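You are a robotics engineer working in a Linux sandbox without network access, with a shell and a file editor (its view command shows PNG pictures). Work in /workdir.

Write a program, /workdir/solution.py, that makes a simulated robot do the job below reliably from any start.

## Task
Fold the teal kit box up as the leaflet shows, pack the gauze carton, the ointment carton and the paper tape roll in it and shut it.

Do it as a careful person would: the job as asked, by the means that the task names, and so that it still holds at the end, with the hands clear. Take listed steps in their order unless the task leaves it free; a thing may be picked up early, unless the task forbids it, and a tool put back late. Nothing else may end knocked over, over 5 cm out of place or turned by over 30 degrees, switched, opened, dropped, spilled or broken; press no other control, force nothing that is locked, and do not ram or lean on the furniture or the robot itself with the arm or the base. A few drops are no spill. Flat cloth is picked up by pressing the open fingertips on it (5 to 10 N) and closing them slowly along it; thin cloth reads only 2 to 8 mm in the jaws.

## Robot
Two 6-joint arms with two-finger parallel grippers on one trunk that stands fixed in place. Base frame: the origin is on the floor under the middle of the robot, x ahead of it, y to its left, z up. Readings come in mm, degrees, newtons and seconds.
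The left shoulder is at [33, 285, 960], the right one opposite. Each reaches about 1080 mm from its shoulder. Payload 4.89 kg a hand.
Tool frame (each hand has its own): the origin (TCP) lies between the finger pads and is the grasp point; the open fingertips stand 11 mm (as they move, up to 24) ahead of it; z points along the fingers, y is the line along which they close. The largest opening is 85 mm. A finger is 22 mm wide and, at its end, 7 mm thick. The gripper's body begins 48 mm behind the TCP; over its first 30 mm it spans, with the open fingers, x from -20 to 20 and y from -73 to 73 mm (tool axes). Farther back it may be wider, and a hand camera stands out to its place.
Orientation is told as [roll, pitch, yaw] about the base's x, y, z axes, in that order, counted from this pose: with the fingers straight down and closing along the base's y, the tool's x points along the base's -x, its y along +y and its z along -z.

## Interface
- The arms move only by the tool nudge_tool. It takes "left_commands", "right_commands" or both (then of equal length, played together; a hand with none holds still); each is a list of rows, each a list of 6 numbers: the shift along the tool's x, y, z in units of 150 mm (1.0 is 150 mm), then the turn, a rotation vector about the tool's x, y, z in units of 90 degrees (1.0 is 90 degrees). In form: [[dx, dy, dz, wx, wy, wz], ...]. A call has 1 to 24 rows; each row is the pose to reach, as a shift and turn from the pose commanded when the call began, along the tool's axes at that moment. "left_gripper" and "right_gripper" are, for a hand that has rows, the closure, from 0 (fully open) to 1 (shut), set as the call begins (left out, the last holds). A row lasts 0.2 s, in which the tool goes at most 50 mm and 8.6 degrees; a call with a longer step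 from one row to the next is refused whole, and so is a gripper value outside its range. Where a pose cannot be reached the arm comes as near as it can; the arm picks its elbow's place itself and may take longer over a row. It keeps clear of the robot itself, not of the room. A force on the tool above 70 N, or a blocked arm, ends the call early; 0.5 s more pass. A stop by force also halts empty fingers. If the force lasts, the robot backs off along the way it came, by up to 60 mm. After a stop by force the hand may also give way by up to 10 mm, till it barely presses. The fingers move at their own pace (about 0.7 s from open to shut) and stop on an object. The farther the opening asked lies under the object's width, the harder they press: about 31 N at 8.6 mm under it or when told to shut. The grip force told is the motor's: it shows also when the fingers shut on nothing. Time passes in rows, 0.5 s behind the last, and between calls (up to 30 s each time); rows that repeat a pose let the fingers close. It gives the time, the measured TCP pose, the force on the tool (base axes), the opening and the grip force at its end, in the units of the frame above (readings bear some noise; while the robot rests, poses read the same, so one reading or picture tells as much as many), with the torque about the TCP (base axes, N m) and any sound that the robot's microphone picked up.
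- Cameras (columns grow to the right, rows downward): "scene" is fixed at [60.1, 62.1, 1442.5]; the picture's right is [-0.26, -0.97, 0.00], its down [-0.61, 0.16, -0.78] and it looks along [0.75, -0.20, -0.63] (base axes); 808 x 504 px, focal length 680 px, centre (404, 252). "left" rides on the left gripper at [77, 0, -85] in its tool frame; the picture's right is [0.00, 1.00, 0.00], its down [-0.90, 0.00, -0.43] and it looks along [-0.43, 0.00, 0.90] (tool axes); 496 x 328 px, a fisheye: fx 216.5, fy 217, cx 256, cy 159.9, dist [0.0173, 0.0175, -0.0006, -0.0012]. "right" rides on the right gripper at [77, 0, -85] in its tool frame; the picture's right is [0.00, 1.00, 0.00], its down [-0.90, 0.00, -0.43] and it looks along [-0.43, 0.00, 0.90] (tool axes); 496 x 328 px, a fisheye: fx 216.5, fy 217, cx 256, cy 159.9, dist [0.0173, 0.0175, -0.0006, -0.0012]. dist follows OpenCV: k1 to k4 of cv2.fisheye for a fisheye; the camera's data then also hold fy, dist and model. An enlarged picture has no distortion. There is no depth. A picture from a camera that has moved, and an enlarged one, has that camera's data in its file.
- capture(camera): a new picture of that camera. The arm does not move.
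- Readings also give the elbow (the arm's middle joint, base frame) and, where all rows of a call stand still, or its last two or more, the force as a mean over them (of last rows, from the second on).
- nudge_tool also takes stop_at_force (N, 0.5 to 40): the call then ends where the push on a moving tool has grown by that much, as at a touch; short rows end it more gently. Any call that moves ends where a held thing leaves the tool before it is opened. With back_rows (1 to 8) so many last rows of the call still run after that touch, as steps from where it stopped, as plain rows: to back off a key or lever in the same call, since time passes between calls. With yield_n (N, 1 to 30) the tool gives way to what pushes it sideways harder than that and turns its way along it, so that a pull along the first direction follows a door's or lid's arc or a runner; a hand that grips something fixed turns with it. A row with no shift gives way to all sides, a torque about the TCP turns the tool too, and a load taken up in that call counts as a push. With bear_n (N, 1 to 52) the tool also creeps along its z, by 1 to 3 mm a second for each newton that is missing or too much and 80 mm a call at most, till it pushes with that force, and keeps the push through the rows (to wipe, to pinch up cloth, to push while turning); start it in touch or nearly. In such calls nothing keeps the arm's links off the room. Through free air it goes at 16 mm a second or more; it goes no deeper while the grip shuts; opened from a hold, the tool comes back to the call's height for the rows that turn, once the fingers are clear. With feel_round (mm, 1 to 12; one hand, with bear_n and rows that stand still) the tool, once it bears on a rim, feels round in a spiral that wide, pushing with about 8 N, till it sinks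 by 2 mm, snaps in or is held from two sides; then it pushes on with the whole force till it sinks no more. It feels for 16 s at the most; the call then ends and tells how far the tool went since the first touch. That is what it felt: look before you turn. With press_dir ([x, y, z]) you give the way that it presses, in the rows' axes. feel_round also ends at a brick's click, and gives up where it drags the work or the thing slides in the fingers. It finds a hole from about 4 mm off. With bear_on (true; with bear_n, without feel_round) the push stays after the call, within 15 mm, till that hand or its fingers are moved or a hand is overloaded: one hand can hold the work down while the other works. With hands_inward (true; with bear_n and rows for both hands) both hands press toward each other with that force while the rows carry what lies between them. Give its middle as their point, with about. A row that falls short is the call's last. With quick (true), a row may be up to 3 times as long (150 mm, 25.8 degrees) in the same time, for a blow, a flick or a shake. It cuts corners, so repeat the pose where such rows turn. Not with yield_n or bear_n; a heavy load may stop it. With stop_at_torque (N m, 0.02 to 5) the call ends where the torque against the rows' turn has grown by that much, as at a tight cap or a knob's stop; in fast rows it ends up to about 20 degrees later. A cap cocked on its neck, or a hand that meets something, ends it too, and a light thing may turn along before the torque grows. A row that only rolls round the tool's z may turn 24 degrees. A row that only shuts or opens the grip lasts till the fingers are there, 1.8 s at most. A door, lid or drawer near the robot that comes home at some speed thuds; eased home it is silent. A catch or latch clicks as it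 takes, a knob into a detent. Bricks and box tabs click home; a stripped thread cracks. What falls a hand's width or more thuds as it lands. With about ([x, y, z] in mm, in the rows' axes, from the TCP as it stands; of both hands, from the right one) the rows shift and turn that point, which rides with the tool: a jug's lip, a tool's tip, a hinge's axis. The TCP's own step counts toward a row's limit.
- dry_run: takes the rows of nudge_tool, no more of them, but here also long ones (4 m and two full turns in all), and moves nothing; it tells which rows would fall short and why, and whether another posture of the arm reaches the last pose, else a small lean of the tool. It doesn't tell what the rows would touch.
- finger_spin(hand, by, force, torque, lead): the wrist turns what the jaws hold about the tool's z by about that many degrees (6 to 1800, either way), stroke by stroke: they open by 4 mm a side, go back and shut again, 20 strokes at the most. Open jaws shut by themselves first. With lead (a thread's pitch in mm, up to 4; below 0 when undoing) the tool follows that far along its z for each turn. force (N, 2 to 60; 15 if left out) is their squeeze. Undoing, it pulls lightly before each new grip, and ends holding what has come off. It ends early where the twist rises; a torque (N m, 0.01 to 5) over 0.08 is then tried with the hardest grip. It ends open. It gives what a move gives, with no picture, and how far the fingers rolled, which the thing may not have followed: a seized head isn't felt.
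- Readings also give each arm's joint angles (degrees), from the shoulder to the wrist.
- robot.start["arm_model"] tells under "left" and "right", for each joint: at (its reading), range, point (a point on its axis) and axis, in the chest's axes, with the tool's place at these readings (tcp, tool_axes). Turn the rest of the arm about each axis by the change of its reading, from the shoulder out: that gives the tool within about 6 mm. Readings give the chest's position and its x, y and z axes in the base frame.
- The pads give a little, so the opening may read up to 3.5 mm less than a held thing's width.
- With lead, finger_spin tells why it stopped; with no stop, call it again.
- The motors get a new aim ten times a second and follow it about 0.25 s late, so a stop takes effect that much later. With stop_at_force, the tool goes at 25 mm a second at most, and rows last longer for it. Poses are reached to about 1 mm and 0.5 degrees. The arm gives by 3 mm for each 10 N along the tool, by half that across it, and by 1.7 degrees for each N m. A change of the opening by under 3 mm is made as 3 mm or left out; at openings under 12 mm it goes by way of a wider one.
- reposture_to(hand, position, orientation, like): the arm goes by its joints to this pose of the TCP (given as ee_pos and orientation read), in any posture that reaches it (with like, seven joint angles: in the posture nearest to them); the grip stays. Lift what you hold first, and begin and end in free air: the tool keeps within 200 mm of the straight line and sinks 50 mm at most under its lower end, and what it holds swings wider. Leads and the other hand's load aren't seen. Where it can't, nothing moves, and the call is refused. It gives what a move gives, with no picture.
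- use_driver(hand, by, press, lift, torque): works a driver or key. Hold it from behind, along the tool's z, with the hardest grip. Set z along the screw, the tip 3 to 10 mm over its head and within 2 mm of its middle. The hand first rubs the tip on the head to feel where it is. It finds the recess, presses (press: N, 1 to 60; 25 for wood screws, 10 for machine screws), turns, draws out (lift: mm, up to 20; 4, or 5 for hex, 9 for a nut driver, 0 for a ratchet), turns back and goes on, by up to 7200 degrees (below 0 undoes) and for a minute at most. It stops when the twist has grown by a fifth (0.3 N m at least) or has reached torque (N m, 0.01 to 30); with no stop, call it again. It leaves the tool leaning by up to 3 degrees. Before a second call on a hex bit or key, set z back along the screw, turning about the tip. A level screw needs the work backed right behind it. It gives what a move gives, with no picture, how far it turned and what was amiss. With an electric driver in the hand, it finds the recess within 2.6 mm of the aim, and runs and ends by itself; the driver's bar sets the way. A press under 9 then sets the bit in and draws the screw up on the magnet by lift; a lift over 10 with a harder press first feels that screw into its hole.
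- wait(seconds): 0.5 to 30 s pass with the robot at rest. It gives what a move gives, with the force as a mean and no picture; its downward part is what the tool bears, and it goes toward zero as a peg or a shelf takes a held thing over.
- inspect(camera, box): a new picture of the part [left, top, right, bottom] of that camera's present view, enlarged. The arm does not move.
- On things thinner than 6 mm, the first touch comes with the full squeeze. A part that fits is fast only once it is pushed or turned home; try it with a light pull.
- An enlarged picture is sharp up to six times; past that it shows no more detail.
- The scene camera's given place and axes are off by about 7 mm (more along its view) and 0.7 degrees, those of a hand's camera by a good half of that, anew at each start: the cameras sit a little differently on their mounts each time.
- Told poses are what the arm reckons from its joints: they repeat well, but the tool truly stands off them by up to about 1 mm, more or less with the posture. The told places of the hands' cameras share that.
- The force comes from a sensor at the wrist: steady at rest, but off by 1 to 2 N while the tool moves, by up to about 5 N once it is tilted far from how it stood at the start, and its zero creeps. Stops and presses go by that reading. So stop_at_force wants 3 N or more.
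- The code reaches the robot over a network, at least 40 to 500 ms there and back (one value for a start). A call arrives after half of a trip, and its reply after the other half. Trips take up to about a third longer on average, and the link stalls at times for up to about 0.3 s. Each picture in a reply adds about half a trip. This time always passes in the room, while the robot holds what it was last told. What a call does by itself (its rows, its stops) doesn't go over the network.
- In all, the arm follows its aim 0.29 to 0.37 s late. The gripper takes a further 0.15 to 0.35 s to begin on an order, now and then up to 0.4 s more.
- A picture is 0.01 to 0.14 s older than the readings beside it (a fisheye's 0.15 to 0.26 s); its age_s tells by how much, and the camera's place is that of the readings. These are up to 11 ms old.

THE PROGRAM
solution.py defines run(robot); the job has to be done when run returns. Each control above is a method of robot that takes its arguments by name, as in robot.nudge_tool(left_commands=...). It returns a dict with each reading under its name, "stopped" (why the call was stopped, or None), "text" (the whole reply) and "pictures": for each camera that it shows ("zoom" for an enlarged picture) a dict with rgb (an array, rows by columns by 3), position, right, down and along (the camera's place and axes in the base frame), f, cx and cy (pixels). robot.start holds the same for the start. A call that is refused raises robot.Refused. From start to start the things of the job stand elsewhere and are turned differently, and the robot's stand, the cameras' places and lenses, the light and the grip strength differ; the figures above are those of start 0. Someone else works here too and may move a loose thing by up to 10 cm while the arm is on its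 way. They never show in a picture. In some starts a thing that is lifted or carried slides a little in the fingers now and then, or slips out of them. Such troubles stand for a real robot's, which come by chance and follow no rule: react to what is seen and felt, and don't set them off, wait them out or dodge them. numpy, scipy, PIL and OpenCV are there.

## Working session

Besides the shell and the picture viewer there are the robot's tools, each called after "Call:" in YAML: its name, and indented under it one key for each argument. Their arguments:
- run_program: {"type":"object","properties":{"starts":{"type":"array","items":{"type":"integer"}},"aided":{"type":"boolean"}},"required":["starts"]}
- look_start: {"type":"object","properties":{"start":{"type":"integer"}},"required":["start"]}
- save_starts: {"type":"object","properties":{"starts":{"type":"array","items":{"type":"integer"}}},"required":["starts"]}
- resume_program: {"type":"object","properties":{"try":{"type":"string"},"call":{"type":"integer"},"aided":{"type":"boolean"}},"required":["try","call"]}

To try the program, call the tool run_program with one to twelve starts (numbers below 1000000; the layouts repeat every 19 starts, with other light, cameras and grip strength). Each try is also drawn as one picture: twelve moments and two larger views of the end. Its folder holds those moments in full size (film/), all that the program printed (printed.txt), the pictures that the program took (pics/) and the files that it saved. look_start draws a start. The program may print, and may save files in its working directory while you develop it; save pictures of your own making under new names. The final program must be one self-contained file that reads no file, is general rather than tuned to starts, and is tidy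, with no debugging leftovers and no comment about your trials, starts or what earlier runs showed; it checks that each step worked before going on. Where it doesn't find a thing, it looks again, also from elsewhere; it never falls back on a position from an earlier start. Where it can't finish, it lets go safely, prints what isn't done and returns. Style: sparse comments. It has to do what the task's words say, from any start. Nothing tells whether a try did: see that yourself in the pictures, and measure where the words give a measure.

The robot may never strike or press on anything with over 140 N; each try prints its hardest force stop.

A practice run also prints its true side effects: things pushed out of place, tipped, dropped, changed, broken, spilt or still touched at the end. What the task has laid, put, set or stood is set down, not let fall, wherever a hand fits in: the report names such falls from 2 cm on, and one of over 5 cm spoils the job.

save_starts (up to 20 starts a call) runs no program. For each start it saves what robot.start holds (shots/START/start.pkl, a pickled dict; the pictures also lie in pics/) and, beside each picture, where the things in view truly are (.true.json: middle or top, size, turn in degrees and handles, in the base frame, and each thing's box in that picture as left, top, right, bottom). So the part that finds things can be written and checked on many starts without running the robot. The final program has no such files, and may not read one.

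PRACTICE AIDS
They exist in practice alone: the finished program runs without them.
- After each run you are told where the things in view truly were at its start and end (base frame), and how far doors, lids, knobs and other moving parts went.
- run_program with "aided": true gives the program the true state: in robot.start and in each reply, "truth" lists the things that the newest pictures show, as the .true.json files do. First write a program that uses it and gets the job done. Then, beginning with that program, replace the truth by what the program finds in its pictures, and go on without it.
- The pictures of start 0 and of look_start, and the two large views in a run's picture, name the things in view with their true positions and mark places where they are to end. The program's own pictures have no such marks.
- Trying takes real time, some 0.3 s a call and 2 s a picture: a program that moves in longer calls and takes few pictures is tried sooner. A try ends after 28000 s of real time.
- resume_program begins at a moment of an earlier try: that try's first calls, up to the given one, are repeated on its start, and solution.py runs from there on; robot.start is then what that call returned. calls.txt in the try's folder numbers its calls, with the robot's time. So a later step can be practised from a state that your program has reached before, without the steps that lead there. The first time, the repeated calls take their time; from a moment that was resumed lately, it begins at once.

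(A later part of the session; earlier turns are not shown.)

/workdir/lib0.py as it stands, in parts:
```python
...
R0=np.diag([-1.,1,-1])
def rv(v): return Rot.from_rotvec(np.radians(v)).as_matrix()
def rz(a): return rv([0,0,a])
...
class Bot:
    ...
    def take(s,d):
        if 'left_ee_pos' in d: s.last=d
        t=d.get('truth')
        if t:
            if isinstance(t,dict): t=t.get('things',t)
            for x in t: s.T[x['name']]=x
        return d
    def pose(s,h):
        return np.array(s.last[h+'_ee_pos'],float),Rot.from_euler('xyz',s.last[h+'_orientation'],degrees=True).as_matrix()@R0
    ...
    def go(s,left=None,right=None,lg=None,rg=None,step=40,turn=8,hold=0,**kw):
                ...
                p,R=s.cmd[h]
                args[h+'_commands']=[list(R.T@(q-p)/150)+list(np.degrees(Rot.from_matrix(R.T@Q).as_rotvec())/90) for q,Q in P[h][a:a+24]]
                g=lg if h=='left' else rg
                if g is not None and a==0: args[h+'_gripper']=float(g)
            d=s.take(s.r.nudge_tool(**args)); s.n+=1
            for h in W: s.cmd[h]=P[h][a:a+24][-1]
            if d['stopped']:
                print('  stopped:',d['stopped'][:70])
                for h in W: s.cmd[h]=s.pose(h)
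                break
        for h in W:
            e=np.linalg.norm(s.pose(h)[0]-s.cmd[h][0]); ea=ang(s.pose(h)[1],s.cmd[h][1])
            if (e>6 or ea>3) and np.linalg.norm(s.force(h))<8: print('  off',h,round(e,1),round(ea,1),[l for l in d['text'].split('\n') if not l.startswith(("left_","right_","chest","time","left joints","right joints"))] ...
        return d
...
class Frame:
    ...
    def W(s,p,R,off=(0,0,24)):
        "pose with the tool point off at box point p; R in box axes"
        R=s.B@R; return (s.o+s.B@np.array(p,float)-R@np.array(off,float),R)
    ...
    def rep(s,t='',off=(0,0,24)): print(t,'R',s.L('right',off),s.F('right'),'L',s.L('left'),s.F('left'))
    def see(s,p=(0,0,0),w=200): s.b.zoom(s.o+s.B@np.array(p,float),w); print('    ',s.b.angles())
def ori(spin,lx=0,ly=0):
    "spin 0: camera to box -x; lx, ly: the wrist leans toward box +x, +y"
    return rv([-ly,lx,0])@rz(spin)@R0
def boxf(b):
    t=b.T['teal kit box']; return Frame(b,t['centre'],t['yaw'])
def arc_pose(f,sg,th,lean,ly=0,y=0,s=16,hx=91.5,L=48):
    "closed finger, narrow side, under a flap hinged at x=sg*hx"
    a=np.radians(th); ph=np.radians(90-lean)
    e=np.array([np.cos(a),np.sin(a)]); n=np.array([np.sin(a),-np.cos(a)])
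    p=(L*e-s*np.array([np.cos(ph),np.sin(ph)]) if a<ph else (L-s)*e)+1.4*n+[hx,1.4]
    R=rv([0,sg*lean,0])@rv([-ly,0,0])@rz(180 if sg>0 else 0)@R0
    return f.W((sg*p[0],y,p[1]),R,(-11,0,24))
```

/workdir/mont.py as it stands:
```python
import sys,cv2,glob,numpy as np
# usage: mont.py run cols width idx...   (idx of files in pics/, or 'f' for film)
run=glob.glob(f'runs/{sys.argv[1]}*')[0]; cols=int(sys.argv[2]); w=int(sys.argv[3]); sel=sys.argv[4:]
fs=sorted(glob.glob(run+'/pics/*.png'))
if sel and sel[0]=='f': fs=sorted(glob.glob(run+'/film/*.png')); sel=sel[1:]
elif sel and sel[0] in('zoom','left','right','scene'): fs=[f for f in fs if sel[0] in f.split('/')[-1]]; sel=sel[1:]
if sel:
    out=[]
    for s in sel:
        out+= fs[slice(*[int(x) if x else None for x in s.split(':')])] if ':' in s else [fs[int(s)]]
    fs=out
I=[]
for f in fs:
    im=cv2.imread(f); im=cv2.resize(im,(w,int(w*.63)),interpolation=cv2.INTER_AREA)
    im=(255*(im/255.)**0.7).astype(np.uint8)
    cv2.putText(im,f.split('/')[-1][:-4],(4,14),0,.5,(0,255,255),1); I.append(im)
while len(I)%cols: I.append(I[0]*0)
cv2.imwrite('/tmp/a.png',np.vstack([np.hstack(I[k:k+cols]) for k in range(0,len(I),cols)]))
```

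```bash
cd /workdir; cat >> lib0.py <<'E'
def ear_pose(f,sx,sy,th,lx=0,ly=0,r=38,z=14,wall=84):
    "closed finger on the outer face of an ear"
    a=np.radians(th); hx=91.5+26*np.cos(np.radians(wall))
    e=np.array([-np.sin(a),np.cos(a)]); n=np.array([np.cos(a),np.sin(a)])
    p=np.array([hx,70.7])+r*e+n*(1.4+11*abs(n[0])+7*abs(n[1]))
    return f.W((sx*p[0],sy*p[1],z),ori(180 if sx>0 else 0,lx,ly))
E
cat > exp/e3.py <<'E'
def run(robot):
    b=Bot(robot); f=Frame(b,(656,-90),-132)
    TO=(0,0,11)
    def up(h,d=70): p,R=b.cmd[h]; return (p+[0,0,d],R)
    b.go(left=up('left',80),right=up('right',80))
    RL=ori(0,-20,-15)
    b.go(left=f.W((0,0,90),RL),right=f.W((190,10,90),ori(180,45)),rg=1)
    b.go(left=f.W((0,0,12),RL),right=f.W((175,10,-20),ori(180,45)))
    b.go(left=f.W((0,0,-2),RL),right=arc_pose(f,1,-5,45,0,10),step=10); f.rep('hold'); f.see()
    ln=lambda t: 45 if t<70 else 45-(t-70)/4
    b.go(right=[arc_pose(f,1,t,ln(t),0,10) for t in range(0,141,5)]); f.rep('arc'); f.see()
    b.take(robot.wait(seconds=15))
    b.go(right=[arc_pose(f,1,t,ln(t),0,10) for t in range(130,59,-10)]); f.rep('back'); f.see()
    f=boxf(b)
    b.go(right=up('right',70),left=up('left',20))
    RL=ori(0,-10,-30)
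    b.go(left=f.W((0,-30,20),RL)); b.go(left=f.W((0,-30,2),RL))
    for sx in (1,-1):
        P=lambda t,**k: ear_pose(f,sx,1,t,12,12,**k) if sx>0 else f.W(f.B.T@(ear_pose(f,sx,1,t,**k)[0]-f.o)-[0,0,24],ori(180,0,15))
        b.go(right=P(-15,z=80)); b.go(right=P(-15))
        b.go(right=[P(t) for t in range(0,91,10)]); f.rep('90'); f.see()
        b.go(right=[P(t) for t in range(100,166,8)]); f.rep('165'); f.see()
        b.go(right=[P(t) for t in range(150,59,-10)]); f.rep('back'); f.see()
        b.go(right=up('right',70))
E
cat lib0.py exp/e3.py > solution.py
```

```text
(no output)
```

Call:
resume_program:
  try: "014_start0"
  call: 24
  aided: true

```text
start 0: the program ran to its end; ended at 112 s after 33 calls; force stops 0; side effects: w kit is still touched; picture: runs/015_start0/film.png
truly, at the start (base frame, mm): teal kit box middle [728.0, -20.0, 741.0], turned -131.0 degrees; gauze carton middle [924.0, -357.0, 751.0], turned -38.0 degrees; teal kit box inside top [730.0, -21.0, 743.0], turned -131.0 degrees; ointment carton middle [1105.0, -297.0, 750.0], turned 153.0 degrees; paper tape roll middle [734.0, 243.0, 749.0], turned -72.0 degrees; teal kit box inner wall middle [613.0, 79.0, 741.0], turned to 0.0 degrees (shut 90.0, open 0.0); teal kit box left front ear middle [728.0, 132.0, 741.0], turned to -0.0 degrees (shut 90.0, open 0.0); teal kit box wall top middle [633.0, 62.0, 741.0], turned to -0.0 degrees (shut 90.0, open 0.0); teal kit box front wall middle [654.0, 44.0, 741.0], turned to -0.0 degrees (shut 90.0, open 0.0); teal kit box right back ear middle [727.0, -172.0, 741.0], turned to 0.0 degrees (shut 90.0, open 0.0); teal kit box right lid wing middle [807.0, -227.0, 741.0], turned to 0.0 degrees (shut 90.0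, open 0.0); teal kit box left side middle [804.0, 67.0, 741.0], turned to 0.0 degrees (shut 90.0, open 0.0); teal kit box right side middle [653.0, -108.0, 741.0], turned to 0.0 degrees (shut 90.0, open 0.0); teal kit box right front ear middle [577.0, -43.0, 741.0], turned to -0.0 degrees (shut 90.0, open 0.0); teal kit box back wall middle [803.0, -84.0, 741.0], turned to -0.0 degrees (shut 90.0, open 0.0); teal kit box lid middle [873.0, -145.0, 741.0], turned to 0.0 degrees (shut 90.0, open 0.0)
truly, at the end (base frame, mm): teal kit box middle [657.0, -90.0, 741.0], turned -132.0 degrees; gauze carton middle [924.0, -357.0, 751.0], turned -38.0 degrees; teal kit box inside top [659.0, -91.0, 743.0], turned -132.0 degrees; ointment carton middle [1105.0, -297.0, 750.0], turned 153.0 degrees; paper tape roll middle [734.0, 243.0, 749.0], turned -72.0 degrees; teal kit box front wall middle [584.0, -25.0, 742.0], turned to 0.0 degrees (shut 90.0, open 0.0); teal kit box left back ear middle [760.0, -85.0, 772.0], turned to 84.1 degrees (shut 90.0, open 0.0); teal kit box wall top middle [564.0, -7.0, 742.0], turned to -0.0 degrees (shut 90.0, open 0.0); teal kit box left side middle [723.0, -17.0, 765.0], turned to 73.8 degrees (shut 90.0, open 0.0); teal kit box left front ear middle [648.0, 50.0, 765.0], turned to -0.0 degrees (shut 90.0, open 0.0); teal kit box right side middle [592.0, -163.0, 765.0], turned to 75.0 degrees (shut 90.0, open 0.0); teal kit box inner wall middle [544.0, 11.0, 742.0], turned to -0.0 degrees (shut 90.0, open 0.0); teal kit box right front ear middle [517.0, -97.0, 765.0], turned to -1.0 degrees (shut 90.0, open 0.0); teal kit box back wall middle [731.0, -156.0, 741.0], turned to 0.0 degrees (shut 90.0, open 0.0); teal kit box right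 back ear middle [664.0, -193.0, 772.0], turned to 84.6 degrees (shut 90.0, open 0.0); teal kit box left lid wing middle [872.0, -141.0, 742.0], turned to 0.0 degrees (shut 90.0, open 0.0)
truly, parts that move: teal kit box inner wall turns from 90 (shut) to 0 (open) degrees: 0 at the start, 0 to 0 on the way, -0 at the end; teal kit box left front ear turns from 90 (shut) to 0 (open) degrees: -0 at the start, -0 to -0 on the way, -0 at the end; teal kit box wall top turns from 90 (shut) to 0 (open) degrees: -0 at the start, -0 to -0 on the way, -0 at the end; teal kit box front wall turns from 90 (shut) to 0 (open) degrees: -0 at the start, -0 to -0 on the way, 0 at the end; teal kit box right back ear turns from 90 (shut) to 0 (open) degrees: 0 at the start, -1 to 163.5 on the way, 84.6 at the end; teal kit box right lid wing turns from 90 (shut) to 0 (open) degrees: 0 at the start, 0 to 0 on the way, 0 at the end; teal kit box left side turns from 90 (shut) to 0 (open) degrees: 0 at the start, 0 to 134.1 on the way, 73.8 at the end; teal kit box right side turns from 90 (shut) to 0 (open) degrees: 0 at the start, 0 to 134.8 on the way, 75 at the end
  stopped: stopped in row 2 (right hand): the held thing left the tool; the comma
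hold R [135.5   9.7 -22.2] [ 4.  -0.6  0.7] L [0.  0.3 6.8] [ 1.9 -5.6 16.4]
     ls=80 box [656.0, -90.0, 741.0] -132.0 t0
arc R [78.5  9.4 20.5] [5.6 0.5 3.9] L [-0.8  0.7  6.8] [-0.2 -2.8 15.5]
     ls=80 rs=134 box [658.0, -90.0, 741.0] -132.0 t0
back R [116.3   9.6  21.2] [ 3.4 -0.7  0.5] L [-1.   0.8  6.8] [-0.4 -2.7 15.7]
     ls=80 rbe=-1 rfe=-1 rs=80 box [658.0, -90.0, 741.0] -132.0 t0
90 R [55.9 79.  14.9] [1.1 0.7 0.2] L [ -0.3 -29.8   5.9] [ 0.1 -1.   6.3]
     ls=80 rbe=98 rfe=-1 rs=84 box [657.0, -90.0, 741.0] -132.0 t0
165 R [70.3 37.8 14.8] [-0.1  0.2  0. ] L [ -0.3 -29.8   5.8] [-0.1 -1.   6.3]
     ls=80 rbe=163 rfe=-1 rs=75 box [657.0, -90.0, 741.0] -132.0 t0
back R [ 68.  100.   14.5] [ 0.6 -0.5  0. ] L [ -0.3 -29.8   5.8] [-0.1 -1.2  6.4]
     ls=80 rbe=85 rfe=-1 rs=75 box [657.0, -90.0, 741.0] -132.0 t0
90 R [-56.1  79.5  14.6] [-0.8  0.9 -0.2] L [ -0.3 -29.8   5.8] [ 0.1 -1.6  6.7]
     lbe=95 ls=85 rbe=85 rfe=-1 rs=75 box [657.0, -90.0, 741.0] -132.0 t0
165 R [-70.4  38.2  14.6] [ 1.  -0.1  0. ] L [ -0.3 -29.8   5.9] [ 0.1 -0.7  6.4]
     lbe=163 ls=74 rbe=85 rfe=-1 rs=75 box [657.0, -90.0, 741.0] -132.0 t0
back R [-67.9 101.2  14.6] [-0.3 -0.8  0.2] L [ -0.3 -29.8   5.8] [ 0.1 -1.4  6.6]
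     lbe=84 ls=74 rbe=85 rfe=-1 rs=75 box [657.0, -90.0, 741.0] -132.0 t0
```

```bash
cd /workdir; python3 - <<'E'
s=open('lib0.py').read()
s=s.replace("""                for h in W: s.cmd[h]=s.pose(h)
                break""","""                for h in W: s.cmd[h]=s.pose(h)
                if 'left the tool' in d['stopped'] and not kw:
                    return s.go(**{h:W[h][-1] for h in W},step=step,turn=turn,hold=hold)
                break""")
s+='''
def fr_pose(f,p,lean,x,lx=0):
    "closed finger, narrow side facing +y, its tip edge at (y,z)=p, wrist leaning to -y"
    return f.W((x,p[0],p[1]),rv([lean,0,0])@rv([0,lx,0])@rz(90)@R0,(-11,0,24))
def fr_arc(th,lean,L=100,s=16):
    a=np.radians(th); ph=np.radians(90-lean)
    e=np.array([np.cos(a),np.sin(a)]); n=np.array([np.sin(a),-np.cos(a)])
    p=(L*e-s*np.array([np.cos(ph),np.sin(ph)]) if a<ph else (L-s)*e)+1.4*n+[74,1.4]
    return (-p[0],p[1])
def up(b,h,d=70): p,R=b.cmd[h]; return (p+[0,0,d],R)
'''
open('lib0.py','w').write(s)
E
cat > exp/e3.py <<'E'
def run(robot):
    b=Bot(robot); f=Frame(b,(657,-90),-132)
    RR=ori(180,15,25)
    b.go(left=up(b,'left',80))
    b.go(left=f.W((20,-110,90),ori(180,0,-15)),right=f.W((0,30,90),RR))
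    b.go(right=f.W((0,30,15),RR)); b.go(right=f.W((0,30,-1),RR)); f.rep('hold')
    for sx in (1,-1):
        P=lambda t,**k: f.W(f.B.T@(ear_pose(f,sx,-1,t,wall=78,**k)[0]-f.o)-[0,0,24],ori(180,0,-12))
        b.go(left=P(-15,z=80)); b.go(left=P(-15))
        b.go(left=[P(t) for t in range(0,149,8)]); f.rep('144'); f.see()
        b.go(left=[P(t) for t in range(130,49,-10)]); f.rep('back'); f.see()
        b.go(left=up(b,'left',70))
    b.go(left=fr_pose(f,(-200,70),45,72))
    b.go(left=fr_pose(f,(-200,-16),45,72))
    b.go(left=fr_pose(f,fr_arc(-3,45),45,72),step=10); f.rep('under'); f.see((0,-60,20),130)
    b.go(left=[fr_pose(f,fr_arc(t,45),45,72) for t in range(0,46,5)]); f.rep('45'); f.see((0,-60,20),130)
    b.go(left=[fr_pose(f,fr_arc(t,45,L=100-(t-45)*1),45,72-(t-45)*1.6) for t in range(45,91,5)]); f.rep('90'); f.see((0,-60,20),130)
E
cat lib0.py exp/e3.py > solution.py
```

```text
(no output)
```

Call:
resume_program:
  try: "015_start0"
  call: 57
  aided: true

```text
start 0: the program ran to its end; ended at 156 s after 27 calls; force stops 0; side effects: w kit is still touched; w kit front is still touched; picture: runs/016_start0/film.png
truly, at the start (base frame, mm): teal kit box middle [728.0, -20.0, 741.0], turned -131.0 degrees; gauze carton middle [924.0, -357.0, 751.0], turned -38.0 degrees; teal kit box inside top [730.0, -21.0, 743.0], turned -131.0 degrees; ointment carton middle [1105.0, -297.0, 750.0], turned 153.0 degrees; paper tape roll middle [734.0, 243.0, 749.0], turned -72.0 degrees; teal kit box inner wall middle [613.0, 79.0, 741.0], turned to 0.0 degrees (shut 90.0, open 0.0); teal kit box left front ear middle [728.0, 132.0, 741.0], turned to -0.0 degrees (shut 90.0, open 0.0); teal kit box wall top middle [633.0, 62.0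, 741.0], turned to -0.0 degrees (shut 90.0, open 0.0); teal kit box front wall middle [654.0, 44.0, 741.0], turned to -0.0 degrees (shut 90.0, open 0.0); teal kit box right back ear middle [727.0, -172.0, 741.0], turned to 0.0 degrees (shut 90.0, open 0.0); teal kit box right lid wing middle [807.0, -227.0, 741.0], turned to 0.0 degrees (shut 90.0, open 0.0); teal kit box left side middle [804.0, 67.0, 741.0], turned to 0.0 degrees (shut 90.0, open 0.0); teal kit box right side middle [653.0, -108.0, 741.0], turned to 0.0 degrees (shut 90.0, open 0.0); teal kit box right front ear middle [577.0, -43.0, 741.0], turned to -0.0 degrees (shut 90.0, open 0.0); teal kit box back wall middle [803.0, -84.0, 741.0], turned to -0.0 degrees (shut 90.0, open 0.0); teal kit box lid middle [873.0, -145.0, 741.0], turned to 0.0 degrees (shut 90.0, open 0.0)
truly, at the end (base frame, mm): teal kit box middle [659.0, -90.0, 741.0], turned -132.0 degrees; gauze carton middle [924.0, -357.0, 751.0], turned -38.0 degrees; teal kit box inside top [661.0, -91.0, 743.0], turned -132.0 degrees; ointment carton middle [1105.0, -297.0, 750.0], turned 153.0 degrees; teal kit box wall top middle [601.0, -37.0, 793.0], turned to 1.2 degrees (shut 90.0, open 0.0); teal kit box front wall middle [603.0, -39.0, 766.0], turned to 84.4 degrees (shut 90.0, open 0.0); teal kit box inner wall middle [600.0, -36.0, 820.0], turned to 1.3 degrees (shut 90.0, open 0.0); teal kit box back wall middle [732.0, -156.0, 741.0], turned to 0.0 degrees (shut 90.0, open 0.0); teal kit box right back ear middle [665.0, -193.0, 772.0], turned to 84.6 degrees (shut 90.0, open 0.0); teal kit box right front ear middle [559.0, -94.0, 773.0], turned to 87.8 degrees (shut 90.0, open 0.0); teal kit box left front ear middle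 [653.0, 10.0, 773.0], turned to 87.7 degrees (shut 90.0, open 0.0); teal kit box left back ear middle [762.0, -86.0, 772.0], turned to 84.1 degrees (shut 90.0, open 0.0); teal kit box right side middle [593.0, -163.0, 765.0], turned to 74.2 degrees (shut 90.0, open 0.0); teal kit box left side middle [725.0, -17.0, 765.0], turned to 73.7 degrees (shut 90.0, open 0.0); teal kit box lid middle [801.0, -219.0, 742.0], turned to -0.0 degrees (shut 90.0, open 0.0); teal kit box right lid wing middle [733.0, -299.0, 742.0], turned to 0.0 degrees (shut 90.0, open 0.0)
truly, parts that move: teal kit box inner wall turns from 90 (shut) to 0 (open) degrees: 0 at the start, 0 to 7.3 on the way, 1.3 at the end; teal kit box left front ear turns from 90 (shut) to 0 (open) degrees: -0 at the start, -0 to 145.1 on the way, 87.7 at the end; teal kit box wall top turns from 90 (shut) to 0 (open) degrees: -0 at the start, -0 to 8.7 on the way, 1.2 at the end; teal kit box front wall turns from 90 (shut) to 0 (open) degrees: -0 at the start, -0 to 84.4 on the way, 84.4 at the end; teal kit box right back ear turns from 90 (shut) to 0 (open) degrees: 0 at the start, -1 to 163.5 on the way, 84.6 at the end; teal kit box right lid wing turns from 90 (shut) to 0 (open) degrees: 0 at the start, 0 to 0 on the way, 0 at the end; teal kit box left side turns from 90 (shut) to 0 (open) degrees: 0 at the start, 0 to 85.4 on the way, 73.7 at the end; teal kit box right side turns from 90 (shut) to 0 (open) degrees: 0 at the start, 0 to 134.8 on the way, 74.2 at the end
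hold R [ 0.6 29.5  6.5] [ 3.8 -3.9 16.9] L [  20.6 -110.9   86.9] [-0.3 -0.1 -0.2]
144 R [ 0.3 29.8  6.5] [ 3.4 -3.6 17. ] L [ 63.2 -49.4  11. ] [-0.3 -1.3  0. ]
     lbe=84 ls=74 rbe=85 rfe=146 rs=78 box [658.0, -90.0, 741.0] -132.0 t0
back R [ 0.3 29.9  6.5] [ 2.7 -3.5 16.9] L [  77.5 -106.    10.4] [0.1 0.2 0. ]
     lbe=84 ls=74 rbe=85 rfe=76 rs=77 box [658.0, -90.0, 741.0] -132.0 t0
144 R [-0.2 30.2  6.3] [ 2.2 -2.9 16.8] L [-62.5 -49.3  10.4] [ 0.4 -0.7  0.7]
     lbe=84 lfe=145 ls=78 rbe=85 rfe=76 rs=77 box [658.0, -90.0, 741.0] -132.0 t0
back R [-0.2 30.2  6.3] [ 2.3 -2.8 17. ] L [ -76.  -106.9   10.4] [ 0.6 -0.   0. ]
     lbe=84 lfe=75 ls=77 rbe=85 rfe=76 rs=77 box [658.0, -90.0, 741.0] -132.0 t0
under R [-0.3 30.3  6.4] [ 1.2 -2.1 16.2] L [  74.1 -172.6  -24.8] [ 6.2 -7.2  7.5]
     lbe=84 lfe=75 ls=77 rbe=85 rfe=76 rs=77 box [658.0, -90.0, 741.0] -132.0 t0
45 R [-0.4 30.4  6.3] [ 1.5 -2.3 16.8] L [  72.7 -142.9   48.9] [-1.2 -2.7 -2. ]
     fw=36 iw=7 lbe=84 lfe=75 ls=77 rbe=85 rfe=76 rs=77 wt=9 box [658.0, -90.0, 741.0] -132.0 t0
90 R [-0.9 31.3  6.3] [ 0.4 -0.3 16.2] L [  0.9 -84.6  28.8] [ 1.7 -4.5 -0.2]
     fw=84 iw=1 lbe=84 lfe=88 ls=74 rbe=85 rfe=88 rs=74 wt=1 box [659.0, -90.0, 741.0] -132.0 t0
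```

```bash
cd /workdir; tail -2 runs/015*/calls.txt; tail -2 runs/016*/calls.txt; python3 mont.py 016 2 700 zoom -4:
```

```text
56 110.2 s inspect
57 111.5 s nudge_tool
83 156.1 s nudge_tool
84 156.2 s inspect
```

View /tmp/a.png

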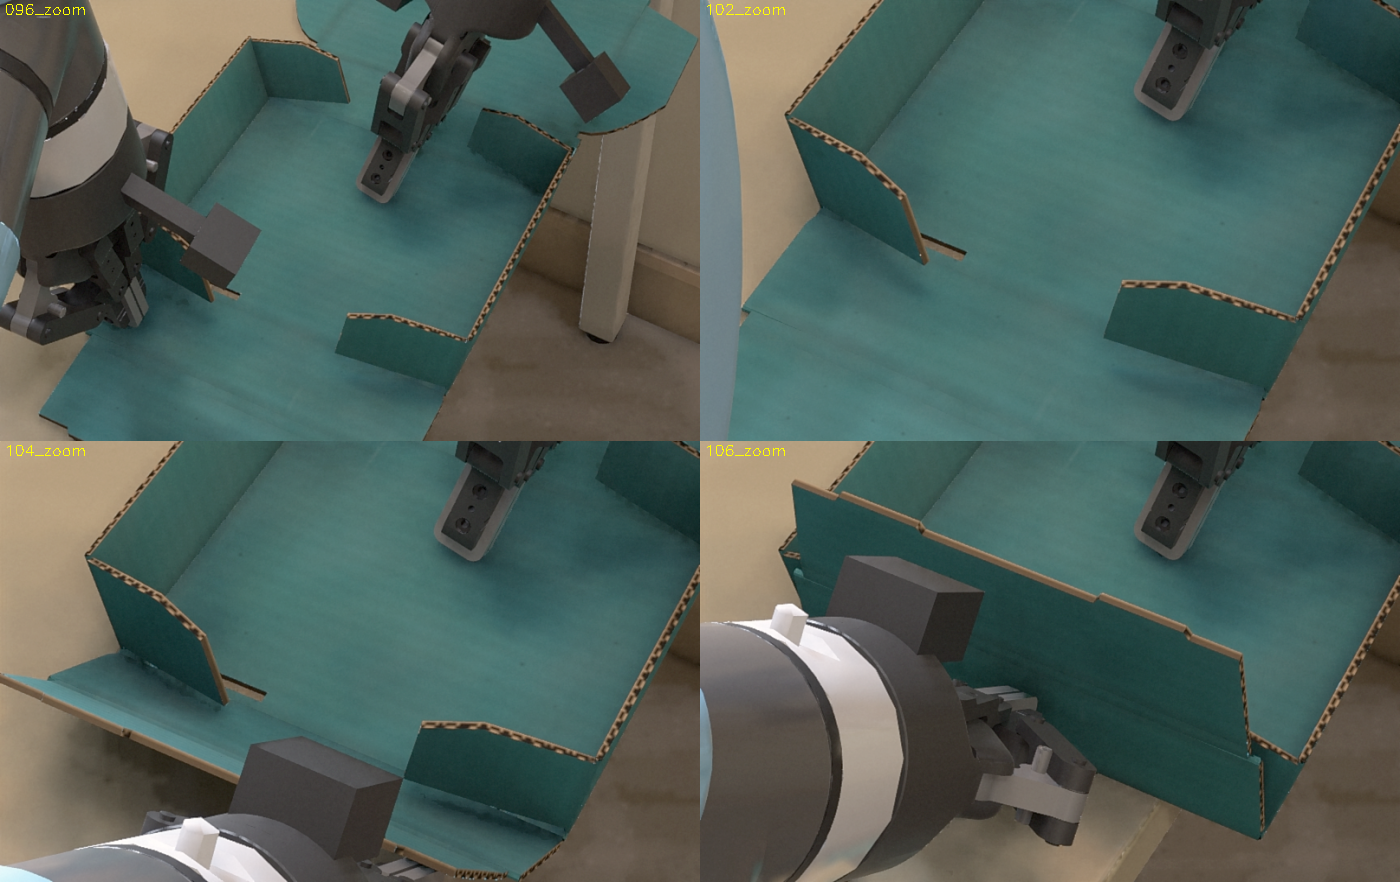

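```bash
cd /workdir; cat > exp/e3.py <<'E'
def run(robot):
    b=Bot(robot); f=Frame(b,(659,-90),-132)
    def S(t): f.rep(t); f.see((0,-60,30),130)
    def P(be,r=36):
        a=np.radians(be); e=np.array([np.sin(a),np.cos(a)]); n=np.array([-np.cos(a),np.sin(a)])
        h=np.array([-74,49.4])+7*np.array([np.sin(a*.55),np.cos(a*.55)])
        return fr_pose(f,h+r*e+1.4*n,float(np.interp(be,[0,90],[45,20])),0)
    b.go(left=P(0),step=10); S('up')
    c=0
    for be in (30,60,90,115):
        b.go(left=[P(t) for t in np.linspace(c,be,7)]); S(be); c=be
    b.take(robot.wait(seconds=10))
    b.go(left=[P(t) for t in np.linspace(c,30,7)]); b.go(left=fr_pose(f,(-140,110),20,0)); S('back')
E
cat lib0.py exp/e3.py > solution.py
```

```text
(no output)
```

Call:
resume_program:
  try: "016_start0"
  call: 84
  aided: true

```text
start 0: the program ran to its end; ended at 183 s after 15 calls; force stops 0; side effects: w kit is still touched; picture: runs/017_start0/film.png
truly, at the start (base frame, mm): teal kit box middle [728.0, -20.0, 741.0], turned -131.0 degrees; gauze carton middle [924.0, -357.0, 751.0], turned -38.0 degrees; teal kit box inside top [730.0, -21.0, 743.0], turned -131.0 degrees; ointment carton middle [1105.0, -297.0, 750.0], turned 153.0 degrees; paper tape roll middle [734.0, 243.0, 749.0], turned -72.0 degrees; teal kit box inner wall middle [613.0, 79.0, 741.0], turned to 0.0 degrees (shut 90.0, open 0.0); teal kit box left front ear middle [728.0, 132.0, 741.0], turned to -0.0 degrees (shut 90.0, open 0.0); teal kit box wall top middle [633.0, 62.0, 741.0], turned to -0.0 degrees (shut 90.0, open 0.0); teal kit box front wall middle [654.0, 44.0, 741.0], turned to -0.0 degrees (shut 90.0, open 0.0); teal kit box right back ear middle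 [727.0, -172.0, 741.0], turned to 0.0 degrees (shut 90.0, open 0.0); teal kit box right lid wing middle [807.0, -227.0, 741.0], turned to 0.0 degrees (shut 90.0, open 0.0); teal kit box left side middle [804.0, 67.0, 741.0], turned to 0.0 degrees (shut 90.0, open 0.0); teal kit box right side middle [653.0, -108.0, 741.0], turned to 0.0 degrees (shut 90.0, open 0.0); teal kit box right front ear middle [577.0, -43.0, 741.0], turned to -0.0 degrees (shut 90.0, open 0.0); teal kit box back wall middle [803.0, -84.0, 741.0], turned to -0.0 degrees (shut 90.0, open 0.0); teal kit box lid middle [873.0, -145.0, 741.0], turned to 0.0 degrees (shut 90.0, open 0.0)
truly, at the end (base frame, mm): teal kit box middle [659.0, -90.0, 741.0], turned -132.0 degrees; gauze carton middle [924.0, -357.0, 751.0], turned -38.0 degrees; teal kit box inside top [661.0, -92.0, 743.0], turned -132.0 degrees; ointment carton middle [1105.0, -297.0, 750.0], turned 153.0 degrees; teal kit box back wall middle [732.0, -156.0, 741.0], turned to 0.0 degrees (shut 90.0, open 0.0); teal kit box right back ear middle [667.0, -191.0, 770.0], turned to 84.6 degrees (shut 90.0, open 0.0); teal kit box left back ear middle [760.0, -89.0, 770.0], turned to 84.1 degrees (shut 90.0, open 0.0); teal kit box inner wall middle [587.0, -25.0, 811.0], turned to 1.5 degrees (shut 90.0, open 0.0); teal kit box right side middle [595.0, -161.0, 765.0], turned to 80.4 degrees (shut 90.0, open 0.0); teal kit box wall top middle [584.0, -22.0, 784.0], turned to 42.2 degrees (shut 90.0, open 0.0); teal kit box left side middle [724.0, -20.0, 765.0], turned to 80.0 degrees (shut 90.0, open 0.0); teal kit box front wall middle [594.0, -31.0, 761.0], turned to 55.0 degrees (shut 90.0, open 0.0); teal kit box right front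 ear middle [558.0, -89.0, 770.0], turned to 81.0 degrees (shut 90.0, open 0.0); teal kit box left front ear middle [649.0, 10.0, 770.0], turned to 80.7 degrees (shut 90.0, open 0.0); teal kit box lid middle [801.0, -219.0, 742.0], turned to -0.0 degrees (shut 90.0, open 0.0); teal kit box right lid wing middle [732.0, -299.0, 742.0], turned to 0.0 degrees (shut 90.0, open 0.0)
truly, parts that move: teal kit box inner wall turns from 90 (shut) to 0 (open) degrees: 0 at the start, 0 to 13 on the way, 1.5 at the end; teal kit box left front ear turns from 90 (shut) to 0 (open) degrees: -0 at the start, -0 to 145.1 on the way, 80.7 at the end; teal kit box wall top turns from 90 (shut) to 0 (open) degrees: -0 at the start, -0 to 75.2 on the way, 42.2 at the end; teal kit box front wall turns from 90 (shut) to 0 (open) degrees: -0 at the start, -0 to 97 on the way, 55 at the end; teal kit box right back ear turns from 90 (shut) to 0 (open) degrees: 0 at the start, 0 to 84.6 on the way, 84.6 at the end; teal kit box right lid wing turns from 90 (shut) to 0 (open) degrees: 0 at the start, 0 to 0 on the way, 0 at the end; teal kit box left side turns from 90 (shut) to 0 (open) degrees: 0 at the start, 0 to 80.9 on the way, 80 at the end; teal kit box right side turns from 90 (shut) to 0 (open) degrees: 0 at the start, 0 to 80.8 on the way, 80.4 at the end
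up R [ 0.5 29.8  6.3] [ 0.3 -0.1 16.2] L [ -0.8 -82.6  85.5] [ 0.1 -1.7 -1.4]
     fw=87 iw=3 lbe=84 lfe=89 ls=74 rbe=85 rfe=89 rs=74 wt=4 box [659.0, -90.0, 741.0] -132.0 t0
30 R [ 0.5 29.8  6.3] [ 0.2 -0.2 16. ] L [ -0.3 -64.   82.8] [ 0.2 -3.2  0.8]
     fw=95 iw=8 lbe=84 lfe=107 ls=74 rbe=85 rfe=107 rs=74 wt=10 box [659.0, -90.0, 741.0] -132.0 t0
60 R [ 0.5 29.8  6.3] [ 0.4 -0.  15.7] L [ -0.9 -48.5  72.3] [-1.3 -2.8  3.1]
     fw=96 iw=13 lbe=84 lfe=113 ls=72 rbe=85 rfe=114 rs=73 wt=31 box [659.0, -90.0, 741.0] -132.0 t0
90 R [ 0.6 29.8  6.3] [-0.2  0.4 15. ] L [ -0.6 -41.3  61.5] [ 1.  -2.  16.3]
     fw=97 iw=11 lbe=84 lfe=122 ls=74 rbe=85 rfe=122 rs=74 wt=52 box [659.0, -90.0, 741.0] -132.0 t0
115 R [ 0.6 29.7  6.4] [-1.1  1.2 14.1] L [ -0.8 -40.4  59.6] [ 0.8 -0.8 44.8]
     fw=97 iw=5 lbe=84 lfe=126 ls=77 rbe=85 rfe=127 rs=76 wt=63 box [659.0, -90.0, 741.0] -132.0 t0
back R [ 0.6 29.7  6.3] [ 0.9  0.  16. ] L [  -0.8 -149.3  106.4] [-0.  -0.3 -0.3]
     fw=55 iw=2 lbe=84 lfe=81 ls=80 rbe=85 rfe=81 rs=80 wt=42 box [659.0, -90.0, 741.0] -132.0 t0
```

```bash
cd /workdir; tail -1 runs/017*/calls.txt; python3 mont.py 017 2 700 zoom -4:
```

```text
99 182.4 s inspect
```

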